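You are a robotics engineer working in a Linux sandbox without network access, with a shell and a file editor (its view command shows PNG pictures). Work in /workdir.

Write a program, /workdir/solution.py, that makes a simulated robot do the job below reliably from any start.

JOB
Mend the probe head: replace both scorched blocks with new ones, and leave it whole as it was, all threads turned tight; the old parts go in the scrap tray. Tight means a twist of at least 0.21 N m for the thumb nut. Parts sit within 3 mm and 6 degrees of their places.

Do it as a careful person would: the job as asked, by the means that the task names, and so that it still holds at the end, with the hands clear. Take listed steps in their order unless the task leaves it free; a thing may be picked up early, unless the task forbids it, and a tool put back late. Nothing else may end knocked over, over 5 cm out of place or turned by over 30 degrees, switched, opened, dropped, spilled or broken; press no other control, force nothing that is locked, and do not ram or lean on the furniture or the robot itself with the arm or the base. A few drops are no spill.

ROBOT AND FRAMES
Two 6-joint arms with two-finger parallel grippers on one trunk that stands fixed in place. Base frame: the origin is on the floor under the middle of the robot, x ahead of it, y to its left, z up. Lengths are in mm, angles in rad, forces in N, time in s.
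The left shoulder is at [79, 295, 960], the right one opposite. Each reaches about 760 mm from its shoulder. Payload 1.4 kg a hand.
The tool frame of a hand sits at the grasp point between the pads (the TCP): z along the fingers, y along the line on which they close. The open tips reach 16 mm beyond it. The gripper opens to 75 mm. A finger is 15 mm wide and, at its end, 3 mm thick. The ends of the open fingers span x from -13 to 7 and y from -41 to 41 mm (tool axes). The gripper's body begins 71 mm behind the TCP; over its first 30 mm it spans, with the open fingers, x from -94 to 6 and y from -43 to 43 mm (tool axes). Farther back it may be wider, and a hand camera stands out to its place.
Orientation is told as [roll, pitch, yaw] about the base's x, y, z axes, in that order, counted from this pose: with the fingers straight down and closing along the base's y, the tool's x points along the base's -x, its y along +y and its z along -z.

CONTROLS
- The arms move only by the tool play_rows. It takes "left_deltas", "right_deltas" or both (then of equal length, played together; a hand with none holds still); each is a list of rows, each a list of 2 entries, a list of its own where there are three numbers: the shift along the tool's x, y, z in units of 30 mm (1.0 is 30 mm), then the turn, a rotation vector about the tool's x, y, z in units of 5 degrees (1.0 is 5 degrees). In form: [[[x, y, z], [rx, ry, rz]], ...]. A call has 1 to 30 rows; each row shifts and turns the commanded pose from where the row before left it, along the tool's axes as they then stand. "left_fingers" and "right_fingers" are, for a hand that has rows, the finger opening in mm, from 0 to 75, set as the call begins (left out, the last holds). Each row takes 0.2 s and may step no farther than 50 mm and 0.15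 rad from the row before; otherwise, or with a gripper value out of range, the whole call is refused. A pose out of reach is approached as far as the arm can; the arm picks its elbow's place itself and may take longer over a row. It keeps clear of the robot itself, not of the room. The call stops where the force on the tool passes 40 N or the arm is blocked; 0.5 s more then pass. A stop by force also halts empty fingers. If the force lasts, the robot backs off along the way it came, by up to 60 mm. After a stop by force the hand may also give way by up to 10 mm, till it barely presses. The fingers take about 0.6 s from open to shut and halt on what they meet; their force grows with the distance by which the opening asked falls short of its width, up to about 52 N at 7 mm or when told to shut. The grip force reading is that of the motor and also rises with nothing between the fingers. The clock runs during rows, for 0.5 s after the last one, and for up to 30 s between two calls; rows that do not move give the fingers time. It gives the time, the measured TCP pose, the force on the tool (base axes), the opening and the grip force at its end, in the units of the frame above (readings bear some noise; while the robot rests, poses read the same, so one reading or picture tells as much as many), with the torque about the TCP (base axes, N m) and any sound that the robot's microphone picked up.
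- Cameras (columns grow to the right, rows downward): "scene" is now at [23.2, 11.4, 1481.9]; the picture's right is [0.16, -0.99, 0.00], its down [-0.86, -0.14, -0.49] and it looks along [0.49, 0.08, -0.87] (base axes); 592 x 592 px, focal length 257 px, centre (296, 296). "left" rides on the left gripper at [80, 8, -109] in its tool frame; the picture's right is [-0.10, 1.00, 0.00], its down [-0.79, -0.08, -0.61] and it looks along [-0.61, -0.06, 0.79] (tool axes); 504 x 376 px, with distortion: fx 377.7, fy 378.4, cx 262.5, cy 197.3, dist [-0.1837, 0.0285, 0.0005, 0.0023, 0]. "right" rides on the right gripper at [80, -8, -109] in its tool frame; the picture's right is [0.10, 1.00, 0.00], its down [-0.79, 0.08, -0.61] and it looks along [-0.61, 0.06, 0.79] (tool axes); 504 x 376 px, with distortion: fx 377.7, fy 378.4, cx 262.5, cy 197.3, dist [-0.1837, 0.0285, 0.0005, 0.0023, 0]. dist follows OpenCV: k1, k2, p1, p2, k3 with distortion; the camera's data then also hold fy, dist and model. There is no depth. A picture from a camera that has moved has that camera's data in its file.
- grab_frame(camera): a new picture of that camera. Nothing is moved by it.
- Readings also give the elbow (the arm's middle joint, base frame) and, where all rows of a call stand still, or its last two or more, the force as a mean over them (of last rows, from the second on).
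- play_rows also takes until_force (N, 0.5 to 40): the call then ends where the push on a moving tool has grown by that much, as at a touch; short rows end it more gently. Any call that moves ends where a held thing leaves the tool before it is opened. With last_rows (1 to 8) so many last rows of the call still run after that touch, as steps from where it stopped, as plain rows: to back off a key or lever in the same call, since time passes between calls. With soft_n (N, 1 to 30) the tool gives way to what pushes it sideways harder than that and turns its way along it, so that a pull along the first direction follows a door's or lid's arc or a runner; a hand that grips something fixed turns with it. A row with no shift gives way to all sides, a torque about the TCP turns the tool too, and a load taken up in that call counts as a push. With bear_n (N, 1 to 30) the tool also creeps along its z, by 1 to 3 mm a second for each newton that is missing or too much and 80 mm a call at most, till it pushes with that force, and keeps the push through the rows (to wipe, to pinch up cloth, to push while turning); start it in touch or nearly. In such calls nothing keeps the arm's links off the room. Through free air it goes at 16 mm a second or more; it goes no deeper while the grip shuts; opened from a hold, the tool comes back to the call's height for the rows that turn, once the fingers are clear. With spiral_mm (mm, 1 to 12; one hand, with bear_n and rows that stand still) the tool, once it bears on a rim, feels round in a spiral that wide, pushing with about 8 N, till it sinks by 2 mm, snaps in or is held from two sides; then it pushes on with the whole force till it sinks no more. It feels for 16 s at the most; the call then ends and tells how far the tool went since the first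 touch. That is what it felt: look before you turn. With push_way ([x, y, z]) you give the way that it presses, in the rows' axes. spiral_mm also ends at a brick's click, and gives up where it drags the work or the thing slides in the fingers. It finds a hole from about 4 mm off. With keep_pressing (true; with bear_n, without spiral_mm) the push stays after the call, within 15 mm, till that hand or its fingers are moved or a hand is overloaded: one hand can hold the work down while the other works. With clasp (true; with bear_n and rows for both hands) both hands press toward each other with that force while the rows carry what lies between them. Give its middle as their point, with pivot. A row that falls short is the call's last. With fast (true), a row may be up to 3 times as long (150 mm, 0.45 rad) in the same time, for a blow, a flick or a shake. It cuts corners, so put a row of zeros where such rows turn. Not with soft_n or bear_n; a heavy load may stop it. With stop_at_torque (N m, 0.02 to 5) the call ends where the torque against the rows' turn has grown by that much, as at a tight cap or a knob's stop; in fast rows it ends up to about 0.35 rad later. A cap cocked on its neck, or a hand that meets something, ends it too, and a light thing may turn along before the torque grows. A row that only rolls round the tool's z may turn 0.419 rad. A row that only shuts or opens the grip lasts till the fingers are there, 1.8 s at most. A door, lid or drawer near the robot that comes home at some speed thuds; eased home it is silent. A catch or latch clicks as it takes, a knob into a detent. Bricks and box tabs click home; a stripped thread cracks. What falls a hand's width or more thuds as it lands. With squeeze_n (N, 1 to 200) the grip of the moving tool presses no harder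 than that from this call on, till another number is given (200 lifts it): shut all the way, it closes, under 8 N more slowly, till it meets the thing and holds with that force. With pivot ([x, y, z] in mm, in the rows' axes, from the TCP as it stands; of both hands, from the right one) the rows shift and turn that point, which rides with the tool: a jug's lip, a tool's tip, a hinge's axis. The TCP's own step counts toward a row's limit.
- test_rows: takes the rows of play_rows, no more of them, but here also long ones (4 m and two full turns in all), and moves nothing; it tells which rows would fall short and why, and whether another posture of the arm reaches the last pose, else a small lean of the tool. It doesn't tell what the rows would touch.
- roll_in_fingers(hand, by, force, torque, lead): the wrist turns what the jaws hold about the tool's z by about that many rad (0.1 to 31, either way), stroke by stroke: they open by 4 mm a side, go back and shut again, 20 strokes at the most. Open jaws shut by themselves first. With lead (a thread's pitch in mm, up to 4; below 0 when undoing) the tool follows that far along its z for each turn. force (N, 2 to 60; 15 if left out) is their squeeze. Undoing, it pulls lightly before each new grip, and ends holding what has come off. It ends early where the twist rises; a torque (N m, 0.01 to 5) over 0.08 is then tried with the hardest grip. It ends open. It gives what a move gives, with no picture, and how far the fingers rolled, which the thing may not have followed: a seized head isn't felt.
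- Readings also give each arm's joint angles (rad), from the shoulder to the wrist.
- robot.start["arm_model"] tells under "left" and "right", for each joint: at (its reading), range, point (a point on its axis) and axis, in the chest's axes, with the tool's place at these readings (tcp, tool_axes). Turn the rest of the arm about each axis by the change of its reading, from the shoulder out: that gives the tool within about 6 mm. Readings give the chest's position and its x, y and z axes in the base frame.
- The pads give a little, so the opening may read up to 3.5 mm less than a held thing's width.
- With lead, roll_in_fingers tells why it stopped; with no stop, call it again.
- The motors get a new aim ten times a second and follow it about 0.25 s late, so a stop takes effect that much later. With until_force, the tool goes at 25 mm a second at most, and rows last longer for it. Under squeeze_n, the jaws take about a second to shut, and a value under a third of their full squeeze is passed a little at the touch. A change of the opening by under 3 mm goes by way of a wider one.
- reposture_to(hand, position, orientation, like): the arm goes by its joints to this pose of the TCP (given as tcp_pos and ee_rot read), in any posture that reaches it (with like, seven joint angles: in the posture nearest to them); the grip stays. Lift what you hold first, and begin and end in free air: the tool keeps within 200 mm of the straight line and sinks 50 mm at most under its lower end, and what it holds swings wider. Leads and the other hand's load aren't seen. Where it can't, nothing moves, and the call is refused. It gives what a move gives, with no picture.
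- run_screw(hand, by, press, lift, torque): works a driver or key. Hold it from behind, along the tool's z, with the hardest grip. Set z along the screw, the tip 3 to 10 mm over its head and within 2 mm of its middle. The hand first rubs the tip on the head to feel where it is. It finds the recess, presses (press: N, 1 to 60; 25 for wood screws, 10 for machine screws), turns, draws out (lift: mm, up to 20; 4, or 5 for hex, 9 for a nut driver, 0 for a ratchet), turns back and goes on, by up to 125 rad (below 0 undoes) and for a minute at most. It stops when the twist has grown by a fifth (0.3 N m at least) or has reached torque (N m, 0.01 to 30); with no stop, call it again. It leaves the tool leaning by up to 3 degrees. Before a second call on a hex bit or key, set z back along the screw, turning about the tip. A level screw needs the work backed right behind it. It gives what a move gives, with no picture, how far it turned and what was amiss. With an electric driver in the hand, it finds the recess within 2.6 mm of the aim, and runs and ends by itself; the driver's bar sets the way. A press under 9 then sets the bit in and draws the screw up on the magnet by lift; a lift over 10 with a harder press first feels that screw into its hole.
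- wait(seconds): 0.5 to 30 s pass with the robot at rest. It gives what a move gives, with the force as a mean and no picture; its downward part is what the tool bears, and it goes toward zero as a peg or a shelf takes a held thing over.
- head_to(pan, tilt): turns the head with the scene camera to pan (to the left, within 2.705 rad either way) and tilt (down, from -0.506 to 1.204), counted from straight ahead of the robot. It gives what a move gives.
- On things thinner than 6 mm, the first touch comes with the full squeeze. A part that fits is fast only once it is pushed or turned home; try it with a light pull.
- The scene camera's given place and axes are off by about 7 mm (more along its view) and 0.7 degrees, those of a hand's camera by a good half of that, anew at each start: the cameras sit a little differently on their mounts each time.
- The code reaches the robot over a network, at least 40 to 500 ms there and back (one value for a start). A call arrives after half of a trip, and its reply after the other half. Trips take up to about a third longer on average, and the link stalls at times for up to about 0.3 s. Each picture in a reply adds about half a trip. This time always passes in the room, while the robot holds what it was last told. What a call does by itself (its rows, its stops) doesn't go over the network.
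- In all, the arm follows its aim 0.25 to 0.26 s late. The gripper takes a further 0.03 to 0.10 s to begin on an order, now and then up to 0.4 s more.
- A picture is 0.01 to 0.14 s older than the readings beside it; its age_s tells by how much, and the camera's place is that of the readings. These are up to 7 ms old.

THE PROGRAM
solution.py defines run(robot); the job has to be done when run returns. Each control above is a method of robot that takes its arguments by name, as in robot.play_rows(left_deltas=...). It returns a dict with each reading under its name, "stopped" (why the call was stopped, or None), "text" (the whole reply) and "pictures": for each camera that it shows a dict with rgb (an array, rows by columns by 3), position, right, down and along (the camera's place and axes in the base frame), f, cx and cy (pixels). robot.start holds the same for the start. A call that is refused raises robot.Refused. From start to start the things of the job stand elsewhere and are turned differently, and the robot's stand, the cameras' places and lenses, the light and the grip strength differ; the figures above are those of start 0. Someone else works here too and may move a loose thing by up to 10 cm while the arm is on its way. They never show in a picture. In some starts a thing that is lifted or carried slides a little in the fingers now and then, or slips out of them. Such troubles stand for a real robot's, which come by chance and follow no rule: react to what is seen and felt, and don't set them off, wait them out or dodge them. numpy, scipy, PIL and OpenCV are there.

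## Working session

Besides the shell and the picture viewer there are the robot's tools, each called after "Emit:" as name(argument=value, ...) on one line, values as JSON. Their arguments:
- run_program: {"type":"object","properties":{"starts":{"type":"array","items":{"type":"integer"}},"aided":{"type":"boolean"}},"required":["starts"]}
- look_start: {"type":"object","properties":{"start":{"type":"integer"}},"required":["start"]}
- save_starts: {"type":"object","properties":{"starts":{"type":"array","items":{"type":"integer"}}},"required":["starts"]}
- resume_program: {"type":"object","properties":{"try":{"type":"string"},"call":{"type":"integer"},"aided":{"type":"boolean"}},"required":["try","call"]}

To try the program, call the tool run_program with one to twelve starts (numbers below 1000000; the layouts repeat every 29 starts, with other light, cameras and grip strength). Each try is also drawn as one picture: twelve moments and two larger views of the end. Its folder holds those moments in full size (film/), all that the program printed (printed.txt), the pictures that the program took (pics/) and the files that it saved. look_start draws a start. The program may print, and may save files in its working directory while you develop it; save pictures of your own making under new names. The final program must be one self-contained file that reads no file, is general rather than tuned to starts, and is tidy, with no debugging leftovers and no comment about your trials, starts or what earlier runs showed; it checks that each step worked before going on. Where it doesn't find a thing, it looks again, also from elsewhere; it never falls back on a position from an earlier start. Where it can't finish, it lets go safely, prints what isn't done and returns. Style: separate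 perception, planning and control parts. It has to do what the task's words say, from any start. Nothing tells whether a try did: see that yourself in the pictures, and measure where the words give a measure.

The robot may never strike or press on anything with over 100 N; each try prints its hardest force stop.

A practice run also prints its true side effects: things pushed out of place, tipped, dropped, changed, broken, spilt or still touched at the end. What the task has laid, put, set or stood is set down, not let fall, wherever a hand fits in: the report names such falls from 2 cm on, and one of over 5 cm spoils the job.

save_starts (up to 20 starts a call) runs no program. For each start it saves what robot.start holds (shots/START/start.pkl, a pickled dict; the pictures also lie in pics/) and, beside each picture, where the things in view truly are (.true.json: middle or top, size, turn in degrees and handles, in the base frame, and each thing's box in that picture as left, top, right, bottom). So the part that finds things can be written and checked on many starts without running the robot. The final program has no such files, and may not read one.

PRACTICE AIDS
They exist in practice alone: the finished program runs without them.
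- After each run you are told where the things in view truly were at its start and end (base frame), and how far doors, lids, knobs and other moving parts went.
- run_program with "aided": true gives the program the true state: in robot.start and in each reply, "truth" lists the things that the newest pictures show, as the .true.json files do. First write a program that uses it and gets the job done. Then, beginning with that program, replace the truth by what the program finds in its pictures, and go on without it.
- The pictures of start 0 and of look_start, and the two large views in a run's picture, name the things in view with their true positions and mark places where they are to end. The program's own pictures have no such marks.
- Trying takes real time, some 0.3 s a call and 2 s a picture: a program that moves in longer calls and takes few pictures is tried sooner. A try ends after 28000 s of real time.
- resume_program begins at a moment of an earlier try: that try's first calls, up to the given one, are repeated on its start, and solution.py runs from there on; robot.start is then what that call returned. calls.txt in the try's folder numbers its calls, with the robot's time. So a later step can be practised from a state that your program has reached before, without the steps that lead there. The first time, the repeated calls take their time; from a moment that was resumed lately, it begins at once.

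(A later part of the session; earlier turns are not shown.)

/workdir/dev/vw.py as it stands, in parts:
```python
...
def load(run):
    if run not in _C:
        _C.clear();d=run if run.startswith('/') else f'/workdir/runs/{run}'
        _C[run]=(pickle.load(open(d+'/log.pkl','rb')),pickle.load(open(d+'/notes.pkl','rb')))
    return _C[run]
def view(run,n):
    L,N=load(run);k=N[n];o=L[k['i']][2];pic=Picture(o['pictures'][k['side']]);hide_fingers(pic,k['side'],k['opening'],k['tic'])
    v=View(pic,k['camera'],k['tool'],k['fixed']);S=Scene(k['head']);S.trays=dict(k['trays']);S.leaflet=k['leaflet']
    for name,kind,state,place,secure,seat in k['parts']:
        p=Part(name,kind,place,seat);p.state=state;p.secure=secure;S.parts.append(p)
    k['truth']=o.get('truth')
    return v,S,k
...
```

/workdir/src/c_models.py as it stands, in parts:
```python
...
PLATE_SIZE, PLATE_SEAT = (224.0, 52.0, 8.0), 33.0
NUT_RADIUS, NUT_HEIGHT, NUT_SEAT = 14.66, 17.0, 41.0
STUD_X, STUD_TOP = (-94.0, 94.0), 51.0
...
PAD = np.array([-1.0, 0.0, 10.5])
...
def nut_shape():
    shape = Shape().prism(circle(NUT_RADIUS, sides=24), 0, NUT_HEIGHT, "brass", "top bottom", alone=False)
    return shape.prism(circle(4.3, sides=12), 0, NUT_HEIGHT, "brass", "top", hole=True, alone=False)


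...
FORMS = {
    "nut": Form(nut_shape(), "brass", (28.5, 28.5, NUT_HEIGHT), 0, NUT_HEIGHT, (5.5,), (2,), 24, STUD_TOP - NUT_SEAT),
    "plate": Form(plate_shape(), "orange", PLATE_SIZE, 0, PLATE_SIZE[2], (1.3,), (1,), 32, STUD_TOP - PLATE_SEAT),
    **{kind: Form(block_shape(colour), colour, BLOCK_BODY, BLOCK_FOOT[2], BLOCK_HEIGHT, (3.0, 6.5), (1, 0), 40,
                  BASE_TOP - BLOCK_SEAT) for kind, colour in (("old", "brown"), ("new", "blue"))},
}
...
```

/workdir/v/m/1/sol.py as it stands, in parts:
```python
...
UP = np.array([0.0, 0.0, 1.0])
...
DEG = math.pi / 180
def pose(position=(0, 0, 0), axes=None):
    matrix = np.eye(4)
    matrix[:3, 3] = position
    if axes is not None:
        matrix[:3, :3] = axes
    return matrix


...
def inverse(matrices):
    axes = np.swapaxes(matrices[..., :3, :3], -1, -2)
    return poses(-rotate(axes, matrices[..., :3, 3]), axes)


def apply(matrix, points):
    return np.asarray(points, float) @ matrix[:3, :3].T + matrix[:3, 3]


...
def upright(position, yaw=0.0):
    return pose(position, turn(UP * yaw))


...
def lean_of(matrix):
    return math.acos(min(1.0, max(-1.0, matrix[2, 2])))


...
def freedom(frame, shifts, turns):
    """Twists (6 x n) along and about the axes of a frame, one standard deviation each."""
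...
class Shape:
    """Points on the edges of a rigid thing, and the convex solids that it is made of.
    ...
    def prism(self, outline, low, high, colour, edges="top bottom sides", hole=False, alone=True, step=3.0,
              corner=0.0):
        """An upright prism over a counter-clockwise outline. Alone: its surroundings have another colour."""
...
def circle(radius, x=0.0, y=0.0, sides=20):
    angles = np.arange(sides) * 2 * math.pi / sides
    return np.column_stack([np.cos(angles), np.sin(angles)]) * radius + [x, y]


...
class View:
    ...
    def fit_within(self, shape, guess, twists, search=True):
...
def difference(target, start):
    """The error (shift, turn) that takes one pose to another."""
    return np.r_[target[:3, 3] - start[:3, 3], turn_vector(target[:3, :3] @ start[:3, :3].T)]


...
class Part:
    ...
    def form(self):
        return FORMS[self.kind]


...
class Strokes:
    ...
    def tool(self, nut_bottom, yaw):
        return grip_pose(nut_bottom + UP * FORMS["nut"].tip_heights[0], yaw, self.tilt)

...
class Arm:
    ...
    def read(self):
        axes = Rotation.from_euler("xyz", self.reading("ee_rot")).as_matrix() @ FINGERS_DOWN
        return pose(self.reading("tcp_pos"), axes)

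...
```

```bash
cd /workdir; cat dev/a_tmp.py; echo ------; cat dev/b_tmp.py; echo -----; cat dev/dl.py; echo ----; cat dev/mock.py
```

```text
from vw import *
def nut(low,r=NUT_RADIUS):
    s=Shape().prism(circle(r,sides=24),low,17,'brass','top bottom',alone=False,step=2);return s.prism(circle(4.3,sides=12),0,17,'brass','top',hole=True,alone=False)
lows=(0,2,3,4,5,6,7);ims=[]
for run in('016_start14','016_start0','016_start2'):
  L,N=load(run);c=0
  for n in N:
    if N[n]['caller'].startswith('see_nut<straddle') or N[n]['caller'].startswith('see_nut<tighten'):
        v,S,k=view(run,n);p=[p for p in S.parts if p.name==k['without']][0]
        fs=[v.fit(nut(l),p.seat,(.5,.5,.5),.1*DEG,False) for l in lows]
        print(run,n,round(math.acos(-v.tool[2,2])/DEG),[round(f.support,2) for f in fs],difference(fs[4].place,p.seat)[:3].round(1))
        if c%2==0 and len(ims)<12: ims.append(crop(v,[(nut(5),fs[4].place,(0,255,0))],apply(p.seat,[0,0,10]),60,3,f'{run} {n}'))
        c+=1
sheet(ims,4)
------
from vw import *
import re
for run in('016_start0','016_start2'):
  L,N=load(run);st=L[0][2]
  chest=pose(st["chest position"], Rotation.from_matrix(np.transpose(st["chest axes"])).as_matrix())
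  K={h:Linkage(st['arm_model'][h],chest) for h in('left','right')}
  D=[]
  for n in range(1,len(L)):
    if L[n][0]=='wait' and L[n-1][0]=='play_rows':
        h='left' if 'left_deltas' in L[n-1][1] else 'right'
        D.append(difference(readpose(L[n][2],h),readpose(L[n-1][2],h))[:3])
  D=np.array(D);print(run,len(D),np.percentile(np.linalg.norm(D,axis=1),[25,50,75,90,100]))
L,N=load('016_start0');h='right';st=L[0][2]
chest=pose(st["chest position"], Rotation.from_matrix(np.transpose(st["chest axes"])).as_matrix());K=Linkage(st['arm_model'][h],chest)
C=readpose(L[215][2],h);q0=K.solve(C)[0]
for n in range(216,258):
    k=L[n][1]
    for a,b in k.get(h+'_deltas',[]): C=C@pose(np.array(a)*30,turn(np.array(b)*5*DEG))
    if h+'_tcp_pos' in L[n][2] and L[n][0]!='grab_frame':
        qc=K.solve(C)[0];q=K.solve(readpose(L[n][2],h))[0]
        print(n,L[n][0][:4],len(k.get(h+'_deltas',[])),L[n][2]['clock'],'cmd',((qc-q0)*1000).round(),'q',((q-q0)*1000).round(),'lag',((qc-q)*1000).round())
-----
"""dev loader: executes src parts in one namespace"""
import glob,pickle,sys,json,time
for _f in sorted(glob.glob('/workdir/src/[a-z]_*.py')):
    exec(compile(open(_f).read(),_f,'exec'))
sys.path.insert(0,'/workdir/dev')
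from mont import mont
np.set_printoptions(suppress=True,precision=2,linewidth=170)
def readpose(o,h): return pose(o[h+'_tcp_pos'],Rotation.from_euler('xyz',o[h+'_ee_rot']).as_matrix()@FINGERS_DOWN)
def draw(pic,items,scale=2,gamma=0.7):
    im=(255*(pic.rgb[...,::-1]/255)**gamma).astype(np.uint8)
    im=cv2.resize(im,None,fx=scale,fy=scale,interpolation=cv2.INTER_CUBIC)
    for shape,place,col in items:
        o=Outline(pic,shape,place)
        for p in o.pixels:
            cv2.circle(im,(int(((p[0]+.5)*scale-.5)*16),int(((p[1]+.5)*scale-.5)*16)),12,col,-1,cv2.LINE_AA,4)
    return im
def logpics(run):
    """(hand, picture data, last readings, truth)"""
    L=pickle.load(open(run+'/log.pkl','rb'));out=[];last=None
    for n,k,o in L:
        if 'left_tcp_pos' in o: last=o
        if n=='grab_frame': out.append((k['camera'],o['pictures'][k['camera']],last,o.get('truth')))
    return out
----
"""crude offline stand-in for the robot: kinematics, painter's renderer, toy contact. For logic errors only."""
from plan1 import *
RGB=dict(orange=(190,112,38),brass=(150,112,32),beige=(135,130,100),grey=(90,90,90),blue=(30,72,130),bench=(48,74,93),green=(30,82,43),red=(120,30,28),dark=(30,29,28),brown=(52,42,32),white=(150,150,145))
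def prism_faces(outline,lo,hi,col):
    o=np.asarray(outline,float);n=len(o);F=[(np.column_stack([o,[hi]*n]),col),(np.column_stack([o,[lo]*n])[::-1],col)]
    for a,b in zip(o,np.roll(o,-1,0)): F.append((np.array([[*a,lo],[*b,lo],[*b,hi],[*a,hi]]),col))
    return F
def flat(o,z,col): return [(np.column_stack([o,[z]*len(o)]),col)]
def faces(kind):
    if kind=='nut': return [prism_faces(circle(14.8,sides=12),0,17,'brass'),flat(circle(4.3),17.01,'dark')]
    if kind=='plate': return [prism_faces(rectangle(224,52),0,8,'orange')]+[flat(rectangle(25.6,13.6,x),8.01,'dark') for x in SOCKET_X]+[flat(circle(4.4,x),8.01,'dark') for x in STUD_X]
    c='blue' if kind=='new' else 'brown'
    return [prism_faces(rectangle(22,14),0,7,c),prism_faces(rectangle(30,24),7,22.2,c)]+[prism_faces(rectangle(1.5,1.5,x,y),22.2,38,'brass') for x in(-9,-3,3,9) for y in(-3.5,3.5)]
class Refused(Exception): pass
class Mock:
    Refused=Refused
    def __init__(s,start,seed=0,events=None):
        s.d=pickle.load(open(f'/workdir/shots/{start}/start.pkl','rb'));s.S=scene_of(start);s.rng=np.random.default_rng(seed)
        if 'green' not in s.S.trays:
            a,b=[p.place[:3,3] for p in s.S.those('new','loose')];s.S.trays['green']=upright([*((a+b)/2)[:2],720],math.atan2(*(a-b)[1::-1])+math.pi/2)
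        s.M={m.side:m for m in models_of(start)};s.t=0;s.events=events;s.pan=(0,1.0);s.ncalls=0;s.npics=0
        for m in s.M.values(): m.weights=s.rng.normal(size=len(m.weights))*0.8;m.weights[-6:]*=.3
        s.cmd={h:readpose(s.d,h) for h in s.M};s.cur=dict(s.cmd);s.w={h:75. for h in s.M};s.held={h:None for h in s.M};s.T={h:0. for h in s.M}
        s.cam={h:inverse(s.cmd[h])@Picture(s.d['pictures'][h]).given_pose for h in s.M}
        s.camerr={h:pose(s.rng.normal(size=3)*[2,2,4]) for h in s.M}
        for p in s.S.parts: p.thread=p.kind=='nut';p.over=12.
        s.start={**s.d,**s.reply()};s.start['pictures']=s.d['pictures']
    def true(s,h,read=None):
        read=s.cur[h] if read is None else read
        return corrected(read,s.M[h].features(s.M[h].linkage.solve(read)[0])@s.M[h].weights)
    def reply(s,stop=None,text=''):
        o=dict(stopped=stop,text=text,clock=round(s.t,1),pictures={})
        for h in s.M:
            T=s.cur[h];q=s.M[h].linkage.solve(T)[0]
            o.update({h+'_tcp_pos':T[:3,3].round(1).tolist(),h+'_ee_rot':Rotation.from_matrix(T[:3,:3]@FINGERS_DOWN).as_euler('xyz').tolist(),h+'_joint angles':np.insert(q,2,0).tolist(),h+'_gripper_width':round(s.w[h],1),h+'_ft_force':(difference(T,s.cmd[h])[:3]*2.3).round(1).tolist(),h+'_torque':[0,0,s.T[h]],h+'_grasp_force':52.*bool(s.held[h])})
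        return o
    def head_to(s,pan,tilt): s.pan=(pan,tilt);s.t+=1;return s.reply()
    def wait(s,seconds): s.t+=seconds;return s.reply()
    def floor(s,p):
        L=apply(inverse(s.S.head),p.place[:3,3])
        if abs(L[0])<118 and abs(L[1])<50:
            if p.kind=='plate': return 720+(33 if np.hypot(*L[:2])<1.5 else 51)
            if p.kind=='nut': return 720+(49.4 if np.hypot(abs(L[0])-94,L[1])<1.5 else 51)
            return 720+(8 if np.hypot(np.abs(L[0]-np.array(SOCKET_X)).min(),L[1])<1.5 else 15)
        return 720+(4 if s.S.tray_at(p.place[:3,3]) else 0)
    def drop(s,h):
        p=s.held[h][0];s.held[h]=None
        if not p.thread:
            z=s.floor(p)
            if p.place[2,3]-z>3: print('MOCK fall',p.name,round(p.place[2,3]-z,1))
            p.place=upright([*p.place[:2,3],z],yaw_of(p.place))
    def play_rows(s,**k):
        h='left' if 'left_deltas' in k else 'right';rows=k[h+'_deltas'];f=k.get(h+'_fingers');s.ncalls+=1
        if not 1<=len(rows)<=30: raise Refused('rows')
        m=3 if k.get('fast') else 1
        for a,b in rows:
            if np.linalg.norm(a)*30>50*m or np.linalg.norm(b)*5*DEG>.15*m: raise Refused(f'step {np.linalg.norm(a)*30:.0f} {np.linalg.norm(b)*5*DEG:.2f}')
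        if s.events: s.events(s,h)
        s.t+=.7;s.T[h]=0
        if f is not None:
            if s.held[h] and f>s.w[h]+1: s.drop(h)
            if not s.held[h]:
                T=s.true(h);old=s.w[h];s.w[h]=f
                for p in s.S.parts:
                    L=inverse(T)@p.place;c=apply(L,p.form.middle);wd=28.5 if p.kind=='nut' else p.form.size[np.abs(L[1,:3]).argmax()]
                    if np.abs(c-PAD)[[0,2]].max()<11 and abs(c[1])<(old-wd)/2+2 and f<wd<old+1:
                        if p.state=='fitted' and abs(c[1])>3: print('MOCK off-centre grip',p.name,c)
                        L[1,3]-=c[1];s.held[h]=[p,squared(L)];s.w[h]=wd-1;break
        for a,b in rows:
            s.t+=.2;c=s.cmd[h]@pose(np.array(a)*30,turn(np.array(b)*5*DEG))
            if s.M[h].linkage.solve(c)[1]<-.01: s.cmd[h]=s.cur[h];return s.reply(None,'out of reach')
            s.cmd[h]=c;s.cur[h]=c;T=s.true(h)
            if s.held[h]:
                p,L=s.held[h];P=T@L
                if p.thread:
                    d=wrap(yaw_of(P)-yaw_of(p.place));z=p.place[2,3];stud=p.place[:2,3]
                    if d>0 and p.over>0: p.over-=d/DEG
                    else: z+=d*PITCH/2/math.pi
                    if z<761: p.over=max(p.over,0)+(761-z)/PITCH*360;z=761
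                    p.place=upright([*stud,z],yaw_of(P));s.T[h]=max(0,p.over)*.035*(d<0)
                    if np.linalg.norm(P[:2,3]-stud)>4: print('MOCK nut strain',P[:2,3]-stud)
                    s.cur[h]=shifted(c,UP*(z-P[2,3])*.7)
                    if z>769.3: p.thread=False
                    if s.T[h]>k.get('stop_at_torque',9): s.cmd[h]=s.cur[h];return s.reply('the torque grew by the amount asked')
                else:
                    old=p.place;p.place=P;z=s.floor(p)
                    if old[2,3]<z-1: z=old[2,3] if P[2,3]<old[2,3] else -1;z=min(z,s.floor(Part('',p.kind,old)))
                    if P[2,3]<z:
                        s.cur[h]=shifted(c,UP*(z-P[2,3])*.7);p.place=shifted(P,UP*(z-P[2,3]))
                        if p.kind=='nut' and abs(z-769.4)<.01 and wrap(yaw_of(P)-yaw_of(old))<-.05: p.thread=True;p.over=0;p.place=upright([*min((n.seat[:2,3] for n in s.S.those('nut')),key=lambda q:np.linalg.norm(q-P[:2,3])),769.2],yaw_of(P))
            S=s.S;keep=S.parts;S.parts=[q for q in keep if not(s.held[h] and q is s.held[h][0])]
            g=Space(s.M[h],S,s.w[h],s.held[h] and s.held[h][0]).gaps(T[None])[0];S.parts=keep
            if g<-2.5: print('MOCK touch',h,round(g,1),apply(inverse(S.head),T[:3,3]))
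        return s.reply()
    def grab_frame(s,camera):
        s.t+=.2;s.npics+=1;d=dict(s.d['pictures'][camera]);S=s.S
        if camera=='scene':
            A=spins(UP,s.pan[0])@spins([0,1,0],s.pan[1])@np.array([[0,0,1],[-1,0,0],[0,-1,0.]]);given=pose(d['position'],A);C=shifted(given,[4,-3,5])
        else: given=s.cur[camera]@s.cam[camera];C=s.true(camera)@s.cam[camera]@s.camerr[camera]
        d.update(position=given[:3,3],right=given[:3,0],down=given[:3,1],along=given[:3,2])
        pic=Picture(d);Ci=inverse(C);k=2;im=np.full((pic.height*k,pic.width*k,3),(110,108,100),np.uint8)
        def paint(group,P):
            for pts,col in group:
                W=apply(P,pts);n=unit(np.cross(W[1]-W[0],W[2]-W[1]))
                if n@(C[:3,3]-W[0])<=0: continue
                Q=apply(Ci,np.concatenate([np.linspace(a,b,int(np.linalg.norm(b-a)/15)+2) for a,b in zip(W,np.roll(W,-1,0))]))
                cv2.fillPoly(im,[((pic.project(Q)*k+(k-1)/2)*16).astype(np.int32)],tuple(float(c*(.62+.38*n[2]+.1*n[0])) for c in RGB[col]),cv2.LINE_8,4)
        for x in range(-900,470,137):
            for y in range(-200,400,150): paint(flat(rectangle(137,150,x+68.5,y+75),0,'bench'),S.head)
        lo,hi=np.r_[0,LEAFLET_FRONT],np.r_[0,LEAFLET_TOP];hf=np.array([210,0,0]);paint([(np.array([lo-hf,lo+hf,hi+hf,hi-hf]),'white')],S.leaflet)
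        for c,P in S.trays.items():
            l,w,hh=TRAY_SIZES[c];paint(prism_faces(rectangle(l,w),0,hh,c),P)
        for g in(prism_faces(rectangle(280,24),0,3,'grey'),prism_faces(rectangle(236,115,0,-7.5),0,5.7,'grey'),prism_faces(rectangle(236,100),6,15,'beige'),*[flat(rectangle(22.8,14.8,x),15.01,'grey') for x in SOCKET_X],*[prism_faces(circle(8,x),15,33,'grey')+prism_faces(circle(4,x),33,51,'grey') for x in STUD_X]): paint(g,S.head)
        for p in sorted(S.parts,key=lambda p:(round(p.place[2,3]/6),-np.linalg.norm(p.place[:3,3]-C[:3,3]))):
            for i,g in enumerate(faces(p.kind)):
                if not(i==0 and p.kind in('old','new') and abs(p.place[2,3]-728)<1): paint(g,p.place)
        if camera=='scene': paint(prism_faces(rectangle(300,800),870,893,'grey'),np.eye(4))
        else:
            for c,r in finger_polygons(camera,s.w[camera]):
                ring_=np.vstack([c,r,c[:1]]);Q=apply(Ci@s.true(camera),np.concatenate([np.linspace(a,b,6) for a,b in zip(ring_,ring_[1:])]))
                cv2.fillPoly(im,[((pic.project(Q)*k+(k-1)/2)*16).astype(np.int32)],RGB['dark'],cv2.LINE_8,4)
        im=cv2.resize(im,None,fx=1/k,fy=1/k,interpolation=cv2.INTER_AREA)
        d['rgb']=np.clip(im+s.rng.normal(size=im.shape)*1.5,0,255).astype(np.uint8)
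        return dict(stopped=None,text='taken',pictures={camera:d})
    def report(s):
        H=inverse(s.S.head);print('END t',round(s.t),'calls',s.ncalls,'pics',s.npics)
        print('   '+' | '.join(f"{p.name} {'RED' if s.S.tray_at(p.place[:3,3])=='red' else (H@p.place)[:3,3].round().astype(int)}"+(f' T{p.over*.035:.2f}' if p.thread else '') for p in s.S.parts))
if __name__=='__main__':
    import os,importlib.util
    import traceback
    src=open('/workdir/solution.py').read()
    for st in sys.argv[1:]:
        os.makedirs(f'/workdir/v/m/{st}',exist_ok=True);os.chdir(f'/workdir/v/m/{st}');open('sol.py','w').write(src)
        sp=importlib.util.spec_from_file_location('sol',os.path.abspath('sol.py'));m=importlib.util.module_from_spec(sp);sp.loader.exec_module(m)
        R=Mock(int(st)%29,seed=int(st));t0=time.time();print('START',st)
        if os.environ.get('EV'): import events;R.events=events.make(os.environ['EV'],int(st))
        try: m.run(R)
        except Exception: traceback.print_exc(file=sys.stdout)
        R.report();print('cpu',round(time.time()-t0),flush=True)
```

```bash
cd /workdir/dev; cat > a_tmp.py <<'E'
from vw import *
L,N=load('016_start0')
for n in (453,461):
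    v,S,k=view('016_start0',n)
    for t in k['truth']: print(n,{a:b for a,b in t.items() if a!='box'})
E
python a_tmp.py | cut -c1-330; cat truths.py
```

```text
453 {'name': 'guard plate', 'centre': [459.0, 35.0, 757.0], 'size': [224.0, 52.0, 8.0], 'yaw': -45.0, 'tilt': 0, 'foot_top_z': [753.0, 761.0]}
453 {'name': 'probe block', 'centre': [473.0, 22.0, 747.0], 'size': [30.0, 24.0, 38.0], 'yaw': -45.0, 'tilt': 0, 'foot_top_z': [728.0, 766.0]}
453 {'name': 'probe block', 'centre': [446.0, 49.0, 747.0], 'size': [30.0, 24.0, 38.0], 'yaw': -45.0, 'tilt': 0, 'foot_top_z': [728.0, 766.0]}
453 {'name': 'probe block', 'centre': [419.0, 76.0, 747.0], 'size': [30.0, 24.0, 38.0], 'yaw': 135.0, 'tilt': 0, 'foot_top_z': [728.0, 766.0]}
453 {'name': 'probe block', 'centre': [500.0, -5.0, 747.0], 'size': [30.0, 24.0, 38.0], 'yaw': -45.0, 'tilt': 0, 'foot_top_z': [728.0, 766.0]}
453 {'name': 'thumb nut', 'centre': [393.0, 102.0, 769.0], 'size': [30.0, 30.0, 17.0], 'yaw': -17.0, 'tilt': 0, 'foot_top_z': [761.0, 778.0]}
453 {'name': 'thumb nut', 'centre': [437.0, -116.0, 728.0], 'size': [30.0, 30.0, 17.0], 'yaw': 51.0, 'tilt': 0, 'foot_top_z': [720.0, 737.0]}
453 {'name': 'scorched block', 'centre': [340.0, 236.0, 743.0], 'size': [30.0, 24.0, 38.0], 'yaw': 16.0, 'tilt': 0, 'foot_top_z': [724.0, 762.0]}
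453 {'name': 'scorched block', 'centre': [367.0, 293.0, 743.0], 'size': [30.0, 24.0, 38.0], 'yaw': 16.0, 'tilt': 0, 'foot_top_z': [724.0, 762.0]}
453 {'name': 'scrap tray', 'top': [353.0, 265.0, 724.0], 'size': [100.0, 140.0], 'yaw': -43.0}
453 {'name': 'green spares tray', 'centre': [609.0, -146.0, 728.0], 'size': [100.0, 150.0, 16.0], 'yaw': -33.0, 'tilt': 0, 'foot_top_z': [720.0, 736.0]}
453 {'name': 'scrap tray', 'centre': [353.0, 265.0, 735.0], 'size': [110.0, 150.0, 30.0], 'yaw': -43.0, 'tilt': 0, 'foot_top_z': [720.0, 750.0]}
453 {'name': 'mailer right outer wall', 'centre': [-18.0, 499.0, 721.0], 'moves': 'turns', 'axis': [-0.71, -0.71, 0.0], 'pivot': [-40.0, 521.0, 721.0], 'now': 0.0, 'shut_open': [90.0, 0.0]}
453 {'name': 'leaflet', 'centre': [739.0, 143.0, 853.0], 'size': [420.0, 193.0, 265.0], 'yaw': -49.0, 'tilt': 0, 'foot_top_z': [720.0, 985.0]}
453 {'name': 'mailer right front ear', 'centre': [-88.0, 439.0, 721.0], 'handles': [[-69.0, 426.0, 721.0]], 'moves': 'turns', 'axis': [-0.71, -0.71, 0.0], 'pivot': [-109.0, 457.0, 721.0], 'now': -0.0, 'shut_open': [90.0, 0.0]}
453 {'name': 'mailer right lid wing', 'centre': [100.0, 643.0, 721.0], 'handles': [[125.0, 637.0, 721.0]], 'moves': 'turns', 'axis': [-0.71, -0.71, 0.0], 'pivot': [81.0, 658.0, 721.0], 'now': 0.0, 'shut_open': [90.0, 0.0]}
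461 {'name': 'guard plate', 'centre': [459.0, 35.0, 757.0], 'size': [224.0, 52.0, 8.0], 'yaw': -45.0, 'tilt': 0, 'foot_top_z': [753.0, 761.0]}
461 {'name': 'probe block', 'centre': [473.0, 22.0, 747.0], 'size': [30.0, 24.0, 38.0], 'yaw': -45.0, 'tilt': 0, 'foot_top_z': [728.0, 766.0]}
461 {'name': 'probe block', 'centre': [446.0, 49.0, 747.0], 'size': [30.0, 24.0, 38.0], 'yaw': -45.0, 'tilt': 0, 'foot_top_z': [728.0, 766.0]}
461 {'name': 'probe block', 'centre': [419.0, 76.0, 747.0], 'size': [30.0, 24.0, 38.0], 'yaw': 135.0, 'tilt': 0, 'foot_top_z': [728.0, 766.0]}
461 {'name': 'probe block', 'centre': [500.0, -5.0, 747.0], 'size': [30.0, 24.0, 38.0], 'yaw': -45.0, 'tilt': 0, 'foot_top_z': [728.0, 766.0]}
461 {'name': 'thumb nut', 'centre': [393.0, 102.0, 769.0], 'size': [30.0, 30.0, 17.0], 'yaw': -17.0, 'tilt': 0, 'foot_top_z': [761.0, 778.0]}
461 {'name': 'thumb nut', 'centre': [527.0, -31.0, 792.0], 'size': [30.0, 30.0, 17.0], 'yaw': 173.0, 'tilt': 1, 'foot_top_z': [783.0, 801.0]}
461 {'name': 'scorched block', 'centre': [340.0, 236.0, 743.0], 'size': [30.0, 24.0, 38.0], 'yaw': 16.0, 'tilt': 0, 'foot_top_z': [724.0, 762.0]}
461 {'name': 'scorched block', 'centre': [367.0, 293.0, 743.0], 'size': [30.0, 24.0, 38.0], 'yaw': 16.0, 'tilt': 0, 'foot_top_z': [724.0, 762.0]}
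461 {'name': 'scrap tray', 'top': [353.0, 265.0, 724.0], 'size': [100.0, 140.0], 'yaw': -43.0}
461 {'name': 'green spares tray', 'centre': [609.0, -146.0, 728.0], 'size': [100.0, 150.0, 16.0], 'yaw': -33.0, 'tilt': 0, 'foot_top_z': [720.0, 736.0]}
461 {'name': 'leaflet', 'centre': [739.0, 143.0, 853.0], 'size': [420.0, 193.0, 265.0], 'yaw': -49.0, 'tilt': 0, 'foot_top_z': [720.0, 985.0]}
461 {'name': 'fuse carton', 'centre': [67.0, 329.0, 728.0], 'size': [42.0, 30.0, 16.0], 'yaw': -50.0, 'tilt': 0, 'foot_top_z': [720.0, 736.0]}
461 {'name': 'scrap tray', 'centre': [353.0, 265.0, 735.0], 'size': [110.0, 150.0, 30.0], 'yaw': -43.0, 'tilt': 0, 'foot_top_z': [720.0, 750.0]}
461 {'name': 'mailer right inner wall', 'centre': [31.0, 450.0, 721.0], 'handles': [[48.0, 433.0, 721.0]], 'moves': 'turns', 'axis': [-0.71, -0.71, 0.0], 'pivot': [9.0, 472.0, 721.0], 'now': 0.0, 'shut_open': [90.0, 0.0]}
461 {'name': 'mailer right outer wall', 'centre': [-18.0, 499.0, 721.0], 'moves': 'turns', 'axis': [-0.71, -0.71, 0.0], 'pivot': [-40.0, 521.0, 721.0], 'now': 0.0, 'shut_open': [90.0, 0.0]}
from dl import *
def truths(s):
    T={}
    for c in ['scene','left','right']:
        for t in json.load(open(f'/workdir/shots/{s}/pics/000_{c}.true.json'))['things']:
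            if 'centre' in t: T[(t['name'],tuple(t['centre']))]=t
    for r in glob.glob(f'/workdir/runs/012_start{s}'):
        for h,dd,last,tr in logpics(r):
            for t in tr or []:
                if 'centre' in t: T[(t['name'],tuple(t['centre']))]=t
    return [T[k] for k in sorted(T)]
if __name__=='__main__':
  for s in range(29):
    out=[]
    for t in truths(s):
        if t['name'] in('thumb nut','scorched block'): continue
        if t['name']=='probe block' and t['centre'][2]>745: continue
        out.append(f"{t['name'][:7]} {int(t['centre'][0])},{int(t['centre'][1])},{t.get('yaw')}")
    print(s,' | '.join(out))
```

```bash
cd /workdir; python - <<'E'
import re
p='src/c_models.py';s=open(p).read()
s=s.replace('NUT_RADIUS, NUT_HEIGHT, NUT_SEAT = 14.66, 17.0, 41.0','NUT_RADIUS, NUT_HUB, NUT_HEIGHT, NUT_SEAT = 14.66, 5.5, 17.0, 41.0')
s=s.replace('''    shape = Shape().prism(circle(NUT_RADIUS, sides=24), 0, NUT_HEIGHT, "brass", "top bottom", alone=False)
''','''    shape = Shape().prism(circle(NUT_RADIUS, sides=24), NUT_HUB, NUT_HEIGHT, "brass", "top bottom", alone=False)
    shape.prism(circle(9.0, sides=8), 0, NUT_HUB, None, "")
''')
open(p,'w').write(s)
E
cd dev; cat > a_tmp.py <<'E'
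from vw import *
NAMES={'nut':'thumb nut','old':'scorched block','new':'probe block','plate':'guard plate'}
def true_head(run):
    L,N=load(run)
    for _,_,o in L:
        for t in o.get('truth') or []:
            if t['name']=='guard plate': return upright([*t['centre'][:2],720],t['yaw']*DEG)
def true_place(k,TH,kind,near):
    c=[t for t in k['truth'] if t['name']==NAMES[kind]]
    if not c: return None,None
    P=[apply(k['head']@inverse(TH),t['centre']) for t in c];i=np.argmin([np.linalg.norm(p-near) for p in P])
    return P[i],c[i]
if __name__=='__main__':
  for run in sys.argv[1:]:
    L,N=load(run);TH=true_head(run);last=None;h0=None
    for n in N:
        k=N[n]
        if not k['load']: last=None;continue
        v,S,k=view(run,n);form=FORMS[k['load']]
        if last!=k['load']: h0=k['hold']
        first=last!=k['load'];last=k['load']
        if not v.fixed: continue
        mid=UP*form.height/2;P,t=true_place(k,TH,k['load'],apply(v.tool@h0,mid))
        if P is None: continue
        err=lambda h:(inverse(v.tool)[:3,:3]@(apply(v.tool@h,mid)-P)).round(1)
        out=[]
        for sh,tu in(((1.2,.5,.6),(.5,.7,.5)),((2.5,.5,2),(.8,1,.8)),((2.5,.5,2),(.8,3,.8))):
            tw=freedom(inverse(v.camera)@v.tool@pose(PAD),sh,np.array(tu)*DEG)
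            f=v.fit_within(form.shape,v.tool@h0,tw);h=inverse(v.tool)@f.place
            out.append(f"{err(h)} {f.support:.2f} {difference(h,h0)[4]/DEG:.1f}")
        print(run[4:],n,k['load'],'*' if first else ' ','tilt',t['tilt'],'lean',round(lean_of(v.tool@h0)/DEG,1),'h0',err(h0),'|',' | '.join(out))
E
python a_tmp.py 016_start0 016_start14 | cut -c1-200
```

```text
start0 63 nut * tilt 0 lean 0.2 h0 [-0.2  1.8  1.2] | [-0.5  1.8  1.1] 0.62 -0.1 | [-0.4  1.8  1.1] 0.62 -0.1 | [-0.5  1.8  1.2] 0.63 -0.4
start0 133 nut * tilt 1 lean 0.5 h0 [-0.5 -1.1  0.2] | [-0.1 -0.9  0.1] 0.82 -0.4 | [ 0.1 -0.9 -0.2] 0.83 -0.5 | [-0.1 -0.9 -0. ] 0.83 -0.8
start0 151 plate * tilt 1 lean 0.3 h0 [-1.5 -1.9  2.6] | [-1.6 -1.8  2.2] 0.78 0.2 | [-1.5 -1.8  2.2] 0.78 0.3 | [-1.5 -1.8  2.2] 0.78 0.3
start0 173 old * tilt 1 lean 0.4 h0 [-1.2 -0.9 -0. ] | [-1.1 -1.   0.3] 0.68 0.1 | [-1.4 -1.   0.8] 0.68 0.1 | [-1.5 -1.   0.3] 0.69 3.7
start0 217 new * tilt 1 lean 0.8 h0 [-1.   0.  -0.1] | [-1.1  0.2 -0.3] 0.76 0.3 | [-0.8  0.2 -0.8] 0.77 0.5 | [-0.8  0.2 -0.7] 0.77 0.8
start0 227 new   tilt 1 lean 0.9 h0 [0.2 0.5 0.1] | [-0.2  0.7  0.2] 0.62 0.2 | [-0.3  0.7  0.5] 0.63 0.4 | [-0.6  0.8  1.2] 0.63 -1.0
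start0 235 new   tilt 1 lean 1.1 h0 [-0.1 -0.2 -0.4] | [-0.5 -0.  -0.2] 0.55 0.2 | [-0.8 -0.   0.3] 0.56 0.3 | [-0.7 -0.   0.2] 0.56 0.7
start0 243 new   tilt 1 lean 0.9 h0 [0.1 0.1 0.2] | [-0.1  0.3  0.5] 0.62 -0.4 | [-0.6  0.4  1.4] 0.63 -0.7 | [-0.7  0.4  1.4] 0.63 -1.2
start0 260 new   tilt 0 lean 0.3 h0 [-0.3 -0.1 -0.2] | [-0.3 -0.1 -0.2] 0.30 -0.3 | [ 0.  -0.1 -0.7] 0.31 -0.4 | [-0.9 -0.1 -2.3] 0.36 -7.1
start0 276 new * tilt 1 lean 0.5 h0 [ 0.4 -0.   1.3] | [-0.5  0.2  1.6] 0.80 -0.4 | [-1.   0.3  2.3] 0.81 -0.4 | [-0.9  0.3  2.1] 0.82 -1.3
start0 293 new * tilt 0 lean 0.3 h0 [-0.1  0.3  0.9] | [-1.4  0.3  1.2] 0.85 -0.0 | [-1.8  0.2  1.9] 0.86 -0.1 | [-1.8  0.2  1.9] 0.86 -0.1
start0 299 new   tilt 1 lean 0.1 h0 [0.4 0.1 1. ] | [-0.9 -0.   1.3] 0.74 0.1 | [-1.4 -0.1  2.2] 0.76 0.2 | [-1.4 -0.1  2.3] 0.76 0.3
start0 303 new   tilt 0 lean 0.3 h0 [0.9 0.3 0.9] | [-0.4  0.2  1.1] 0.75 -0.1 | [-1.   0.2  2. ] 0.75 -0.0 | [-1.   0.2  2.1] 0.75 0.0
start0 314 new   tilt 1 lean 1.1 h0 [-0.3  0.1  0.7] | [-1.7  0.1  0.8] 0.64 -0.0 | [-2.1  0.   1.5] 0.66 -0.1 | [-2.1  0.   1.6] 0.66 -0.2
start0 329 plate * tilt 1 lean 0.1 h0 [ 0.3  0.5 -0.4] | [0.1 0.4 0.1] 0.82 -0.4 | [-0.   0.4  0.2] 0.82 -0.4 | [-0.   0.4  0.2] 0.82 -0.4
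start0 336 plate   tilt 0 lean 0.4 h0 [-0.4  0.7 -0.2] | [-0.6  0.6  0.4] 0.83 -0.3 | [-0.7  0.6  0.5] 0.83 -0.4 | [-0.7  0.6  0.5] 0.83 -0.4
start0 340 plate   tilt 1 lean 0.5 h0 [-0.3  0.4 -0.3] | [-0.5  0.3  0.2] 0.83 -0.3 | [-0.6  0.3  0.4] 0.83 -0.3 | [-0.6  0.3  0.4] 0.83 -0.3
start0 347 plate   tilt 1 lean 0.5 h0 [-0.1  1.4 -0.7] | [-0.2  1.3 -0.2] 0.83 -0.3 | [-0.3  1.3 -0.1] 0.83 -0.3 | [-0.3  1.3 -0.1] 0.83 -0.3
start0 359 plate   tilt 1 lean 0.2 h0 [-0.3  1.1 -0.6] | [-0.4  1.  -0.1] 0.81 -0.1 | [-0.5  1.  -0. ] 0.81 -0.2 | [-0.5  1.  -0. ] 0.81 -0.2
start0 375 nut * tilt 0 lean 0.2 h0 [ 0.4  0.1 -1.1] | [ 0.2 -0.  -1. ] 0.78 -0.1 | [ 0.1 -0.  -0.8] 0.78 -0.2 | [-0.1 -0.  -0.7] 0.78 -0.5
start0 381 nut   tilt 1 lean 0.9 h0 [ 0.5  0.  -0.4] | [ 0.4  0.  -0.3] 0.76 -0.0 | [ 0.2 -0.  -0.1] 0.76 -0.1 | [ 0.2 -0.  -0. ] 0.76 -0.4
start0 389 nut   tilt 1 lean 1.3 h0 [ 0.8 -0.1 -0.5] | [ 0.7 -0.2 -0.4] 0.76 -0.0 | [ 0.7 -0.2 -0.4] 0.74 -0.1 | [ 0.6 -0.2 -0.3] 0.75 -0.2
start0 393 nut   tilt 1 lean 0.6 h0 [ 0.8 -0.2 -0.4] | [ 0.6 -0.2 -0.4] 0.76 -0.1 | [ 0.4 -0.2 -0.1] 0.74 -0.2 | [ 0.3 -0.2 -0. ] 0.74 -0.4
start0 461 nut * tilt 1 lean 0.7 h0 [ 0.7 -1.1 -2. ] | [ 1.1 -1.  -1.9] 0.80 0.1 | [ 0.8 -0.9 -1.5] 0.80 0.1 | [ 0.9 -0.9 -1.6] 0.80 0.1
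start0 466 nut   tilt 1 lean 0.7 h0 [ 1.2 -1.2 -2.3] | [ 1.5 -1.1 -2. ] 0.81 0.1 | [ 0.8 -1.  -1. ] 0.82 -0.1 | [ 0.7 -1.  -1. ] 0.82 -0.2
start0 474 nut   tilt 1 lean 0.5 h0 [ 1.3 -1.4 -2.3] | [ 1.5 -1.4 -2. ] 0.82 0.1 | [ 0.7 -1.3 -0.9] 0.83 -0.1 | [ 0.7 -1.3 -0.8] 0.83 -0.2
start0 482 nut   tilt 2 lean 0.8 h0 [ 1.3 -1.4 -2.2] | [ 1.5 -1.3 -1.9] 0.82 0.0 | [ 0.9 -1.3 -1. ] 0.83 -0.1 | [ 0.9 -1.3 -0.9] 0.84 -0.2
start0 497 nut   tilt 0 lean 1.2 h0 [ 0.5 -1.6 -2.7] | [ 0.8 -1.6 -2.4] 0.82 0.1 | [ 0.1 -1.5 -1.3] 0.83 -0.1 | [ 0.1 -1.5 -1.2] 0.83 -0.2
start0 501 nut   tilt 1 lean 1.0 h0 [ 1.  -1.  -2.1] | [ 1.3 -1.  -1.7] 0.83 0.1 | [ 0.8 -1.  -0.9] 0.83 -0.0 | [ 0.8 -1.  -0.9] 0.83 -0.0
start0 510 nut   tilt 0 lean 0.9 h0 [ 0.9 -1.1 -2.4] | [ 1.5 -1.  -2. ] 0.82 0.2 | [ 0.8 -0.9 -1. ] 0.82 0.1 | [ 0.8 -0.9 -1.1] 0.82 0.1
start0 521 nut   tilt 0 lean 0.9 h0 [ 0.7 -0.9 -2.6] | [ 1.2 -0.9 -2.1] 0.80 0.5 | [ 0.2 -0.7 -0.6] 0.83 0.4 | [ 0.3 -0.8 -0.7] 0.83 0.6
start0 529 nut   tilt 1 lean 1.7 h0 [ 0.7 -0.9 -2.3] | [ 1.3 -0.8 -1.9] 0.81 0.5 | [ 0.5 -0.7 -0.6] 0.83 0.5 | [ 0.7 -0.7 -0.9] 0.83 0.8
start0 537 nut   tilt 1 lean 1.5 h0 [ 0.6 -1.  -2. ] | [ 1.2 -1.  -1.6] 0.81 0.5 | [ 0.4 -0.9 -0.4] 0.83 0.5 | [ 0.6 -0.9 -0.6] 0.83 0.8
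start0 552 nut   tilt 0 lean 1.1 h0 [-0.1 -1.3 -2.6] | [ 0.7 -1.2 -2.3] 0.78 0.6 | [ 0.  -1.2 -1.2] 0.79 0.7 | [ 0.4 -1.2 -1.7] 0.79 1.1
start0 562 nut   tilt 1 lean 1.2 h0 [-0.  -1.1 -2.7] | [ 0.7 -1.1 -2.2] 0.80 0.6 | [-0.2 -0.9 -0.7] 0.83 0.6 | [ 0.  -1.  -1.1] 0.82 1.0
start0 570 nut   tilt 0 lean 1.1 h0 [ 0.3 -0.9 -2.7] | [ 1.1 -0.9 -2.1] 0.79 0.7 | [ 0.  -0.7 -0.5] 0.81 0.7 | [ 0.3 -0.7 -0.8] 0.81 1.1
start0 578 nut   tilt 1 lean 1.7 h0 [ 0.2 -1.  -2. ] | [ 1.  -1.  -1.4] 0.80 0.7 | [-0.1 -0.8  0.2] 0.83 0.7 | [ 0.2 -0.8 -0.1] 0.83 1.1
start0 587 nut   tilt 0 lean 1.2 h0 [-0.3 -1.5 -2.9] | [ 0.8 -1.3 -2.5] 0.78 0.8 | [-0.2 -1.3 -0.9] 0.80 0.8 | [ 0.6 -1.3 -2. ] 0.80 1.5
start0 598 nut   tilt 0 lean 1.7 h0 [-0.6 -1.4 -2.3] | [ 0.3 -1.4 -1.7] 0.81 0.8 | [-0.6 -1.3 -0.2] 0.83 0.8 | [-0.3 -1.3 -0.6] 0.83 1.3
start0 602 nut   tilt 1 lean 1.8 h0 [-0.3 -1.4 -1.9] | [ 0.6 -1.4 -1.3] 0.80 0.8 | [-0.4 -1.2  0.2] 0.83 0.8 | [-0.1 -1.3 -0.2] 0.83 1.4
start0 605 nut   tilt 0 lean 1.7 h0 [-0.  -1.5 -2.5] | [ 0.9 -1.5 -1.9] 0.80 0.8 | [-0.1 -1.3 -0.4] 0.83 0.8 | [ 0.2 -1.4 -0.7] 0.83 1.3
start14 62 nut * tilt 0 lean 0.3 h0 [2.8 0.5 5.8] | [2.7 0.4 5.9] 0.66 0.0 | [2.6 0.4 6.1] 0.66 -0.1 | [2.6 0.4 6.1] 0.66 -0.1
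start14 128 nut * tilt 1 lean 0.5 h0 [-1.2  0.3  1.5] | [-1.7  0.3  1.2] 0.73 -0.5 | [-1.5  0.3  0.8] 0.73 -0.6 | [-1.8  0.3  1.3] 0.74 -1.5
start14 146 plate * tilt 0 lean 0.3 h0 [ 0.4 -0.4  0.8] | [-0.1 -0.5 -0.4] 0.84 -0.1 | [ 0.  -0.5 -0.6] 0.84 -0.0 | [ 0.  -0.5 -0.6] 0.84 -0.0
start14 164 old * tilt 0 lean 0.1 h0 [-2.   0.3 -1.5] | [-0.9  0.4 -0.9] 0.39 0.1 | [-1.7  0.3  0.4] 0.43 -0.0 | [-1.9  0.2 -0.1] 0.47 4.3
start14 204 new * tilt 0 lean 0.3 h0 [-0.2  0.  -0.1] | [-0.7 -0.1  0.2] 0.79 0.5 | [-1.1 -0.   1.1] 0.81 0.8 | [-1.1 -0.   1.2] 0.81 1.3
start14 214 new   tilt 2 lean 1.7 h0 [ 0.5 -0.  -1.3] | [-0.  -0.1 -0.9] 0.75 0.6 | [-0.5  0.   0.2] 0.76 0.9 | [-0.5  0.   0.2] 0.78 1.6
start14 222 new   tilt 2 lean 1.5 h0 [ 0.6 -0.1 -1.2] | [ 0.4 -0.2 -0.8] 0.43 -0.1 | [-0.5 -0.2  0.7] 0.45 -0.4 | [-0.6 -0.1  0.9] 0.47 -1.1
start14 238 new * tilt 1 lean 0.0 h0 [-1.  -2.5  2.8] | [-2.  -2.5  2.8] 0.76 0.8 | [-2.  -2.5  2.9] 0.80 1.1 | [-2.  -2.5  2.9] 0.80 1.7
start14 256 new * tilt 1 lean 0.4 h0 [-0.7  0.4 -0.1] | [-0.9  0.4  0.5] 0.86 -0.4 | [-1.4  0.5  1.5] 0.87 -0.6 | [-1.5  0.5  1.5] 0.87 -1.0
start14 262 new   tilt 0 lean 1.0 h0 [-0.4 -0.3 -0.1] | [-0.6 -0.3  0.5] 0.79 -0.4 | [-1.3 -0.3  1.8] 0.79 -0.6 | [-1.4 -0.3  1.9] 0.79 -0.9
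start14 270 new   tilt 0 lean 1.0 h0 [ 0.   0.1 -0.4] | [-0.2  0.1  0.2] 0.82 -0.4 | [-0.9  0.1  1.5] 0.84 -0.6 | [-0.9  0.1  1.5] 0.84 -0.9
start14 277 new   tilt 0 lean 1.2 h0 [ 0.3  0.4 -0.7] | [ 0.2  0.3 -0.2] 0.80 -0.3 | [-0.5  0.4  1. ] 0.81 -0.4 | [-0.5  0.4  1. ] 0.82 -0.7
start14 291 new   tilt 0 lean 1.1 h0 [-0.2  0.1 -0.6] | [-0.5 -0.  -0.2] 0.63 -0.5 | [-1.2  0.1  1.1] 0.67 -0.8 | [-1.3  0.1  1.1] 0.67 -1.4
start14 306 plate * tilt 0 lean 0.3 h0 [ 1.3  0.1 -0.8] | [ 0.4  0.  -0.1] 0.83 -0.1 | [0.3 0.  0.1] 0.83 -0.2 | [0.3 0.  0.1] 0.83 -0.2
start14 310 plate   tilt 0 lean 0.1 h0 [ 0.8  0.4 -1.3] | [-0.1  0.3 -0.7] 0.83 -0.1 | [-0.2  0.3 -0.5] 0.83 -0.2 | [-0.2  0.3 -0.5] 0.83 -0.2
start14 322 plate   tilt 0 lean 0.3 h0 [ 1.2  0.2 -0.7] | [ 0.3  0.1 -0.2] 0.83 -0.1 | [ 0.2  0.1 -0. ] 0.83 -0.1 | [ 0.2  0.1 -0. ] 0.83 -0.2
start14 337 nut * tilt 0 lean 0.2 h0 [-0.5  0.2  1.2] | [-0.4  0.1  0.9] 0.76 -0.2 | [-0.   0.1  0.3] 0.79 -0.2 | [-0.1  0.1  0.4] 0.79 -0.5
start14 343 nut   tilt 4 lean 3.5 h0 [-1.1 -0.4  0.9] | [-0.9 -0.5  0.6] 0.80 -0.3 | [-0.6 -0.5  0. ] 0.80 -0.3 | [-0.7 -0.5  0.1] 0.80 -0.7
start14 351 nut   tilt 7 lean 7.0 h0 [-1.2 -0.4  0.8] | [-1.1 -0.5  0.5] 0.79 -0.2 | [-0.7 -0.5 -0.2] 0.81 -0.2 | [-0.7 -0.5 -0.1] 0.81 -0.5
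start14 359 nut   tilt 8 lean 8.0 h0 [-0.8  0.   1.1] | [-0.6 -0.1  0.7] 0.78 -0.3 | [-0.2 -0.1 -0. ] 0.81 -0.3 | [-0.3 -0.1  0.1] 0.81 -0.7
start14 371 nut   tilt 7 lean 7.6 h0 [-0.5 -0.4  0.9] | [-0.4 -0.5  0.6] 0.80 -0.3 | [-0.  -0.5 -0. ] 0.80 -0.4 | [-0.2 -0.5  0.1] 0.81 -0.8
start14 379 nut   tilt 8 lean 7.9 h0 [-0.9  0.3  0.9] | [-0.9  0.2  0.6] 0.78 -0.3 | [-0.5  0.2  0. ] 0.81 -0.4 | [-0.7  0.2  0.2] 0.81 -0.9
start14 384 nut   tilt 8 lean 8.0 h0 [-0.9  0.4  1.5] | [-0.8  0.3  1.1] 0.78 -0.3 | [-0.4  0.3  0.4] 0.81 -0.3 | [-0.5  0.3  0.5] 0.81 -0.7
start14 394 nut   tilt 8 lean 7.8 h0 [-0.5 -0.1  1. ] | [-0.4 -0.2  0.6] 0.78 -0.3 | [-0.1 -0.2  0. ] 0.81 -0.3 | [-0.2 -0.2  0.2] 0.81 -0.8
start14 403 nut   tilt 8 lean 8.1 h0 [-0.6  0.4  0.9] | [-0.6  0.3  0.6] 0.77 -0.4 | [-0.2  0.4  0. ] 0.80 -0.5 | [-0.4  0.4  0.2] 0.80 -1.0
start14 407 nut   tilt 8 lean 8.0 h0 [-0.5 -0.5  1.5] | [-0.5 -0.6  1.2] 0.78 -0.3 | [-0.1 -0.6  0.6] 0.81 -0.4 | [-0.3 -0.6  0.7] 0.81 -0.9
start14 417 nut   tilt 8 lean 7.9 h0 [-0.9 -0.5  1.5] | [-0.9 -0.6  1.2] 0.78 -0.3 | [-0.6 -0.6  0.6] 0.80 -0.4 | [-0.7 -0.6  0.7] 0.80 -0.8
start14 421 nut   tilt 8 lean 7.9 h0 [-0.3 -0.3  1.3] | [-0.4 -0.4  0.9] 0.78 -0.4 | [ 0.  -0.4  0.3] 0.81 -0.4 | [-0.2 -0.4  0.5] 0.79 -1.0
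start14 431 nut   tilt 8 lean 8.1 h0 [-0.8 -0.2  0.8] | [-0.9 -0.3  0.5] 0.78 -0.3 | [-0.6 -0.3 -0.1] 0.81 -0.4 | [-0.7 -0.3  0.1] 0.79 -1.0
start14 435 nut   tilt 8 lean 8.1 h0 [-0.1 -0.1  1.5] | [-0.2 -0.1  1.2] 0.78 -0.3 | [ 0.2 -0.1  0.5] 0.81 -0.4 | [ 0.1 -0.2  0.6] 0.81 -0.9
start14 440 nut   tilt 8 lean 8.1 h0 [-0.7 -0.3  1. ] | [-0.8 -0.4  0.6] 0.78 -0.4 | [-0.3 -0.4 -0.1] 0.81 -0.4 | [-0.5 -0.4  0.1] 0.82 -0.9
start14 448 nut   tilt 8 lean 8.3 h0 [-0.4 -0.2  0.9] | [-0.5 -0.3  0.5] 0.78 -0.4 | [-0.  -0.3 -0.2] 0.81 -0.4 | [-0.2 -0.3 -0.1] 0.81 -0.9
start14 462 nut   tilt 8 lean 8.5 h0 [-0.2  0.8  1.4] | [-0.5  0.7  1.2] 0.68 -0.2 | [-0.2  0.7  0.7] 0.71 -0.3 | [-0.3  0.7  0.9] 0.69 -0.8
start14 481 nut * tilt 0 lean 0.4 h0 [-0.8  0.3 -0.6] | [-0.   0.2 -0.4] 0.81 -0.0 | [-0.2  0.2 -0.2] 0.81 -0.1 | [-0.2  0.2 -0.1] 0.81 -0.2
start14 486 nut   tilt 0 lean 0.2 h0 [-0.2 -0.3 -0.6] | [ 0.5 -0.4 -0.4] 0.78 0.0 | [ 0.4 -0.4 -0.3] 0.78 0.0 | [ 0.4 -0.4 -0.3] 0.78 0.0
start14 548 nut * tilt 0 lean 0.4 h0 [ 0.1 -0.4 -0.2] | [-0.1 -0.4 -0.1] 0.83 -0.1 | [-0.2 -0.4  0.1] 0.83 -0.2 | [-0.3 -0.4  0.2] 0.83 -0.4
start14 558 nut   tilt 1 lean 0.2 h0 [-0.1 -0.5 -0.4] | [-0.3 -0.4 -0.4] 0.82 -0.1 | [-0.4 -0.4 -0.2] 0.82 -0.2 | [-0.5 -0.4 -0.1] 0.82 -0.4
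start14 566 nut   tilt 0 lean 0.1 h0 [ 0.  -0.8 -0.3] | [-0.2 -0.8 -0.3] 0.84 -0.1 | [-0.3 -0.8 -0.1] 0.85 -0.1 | [-0.3 -0.7 -0. ] 0.85 -0.3
start14 571 nut   tilt 0 lean 0.1 h0 [-0.3 -0.3 -0.4] | [-0.4 -0.3 -0.4] 0.83 -0.1 | [-0.4 -0.3 -0.5] 0.83 -0.1 | [-0.5 -0.3 -0.4] 0.83 -0.3
```

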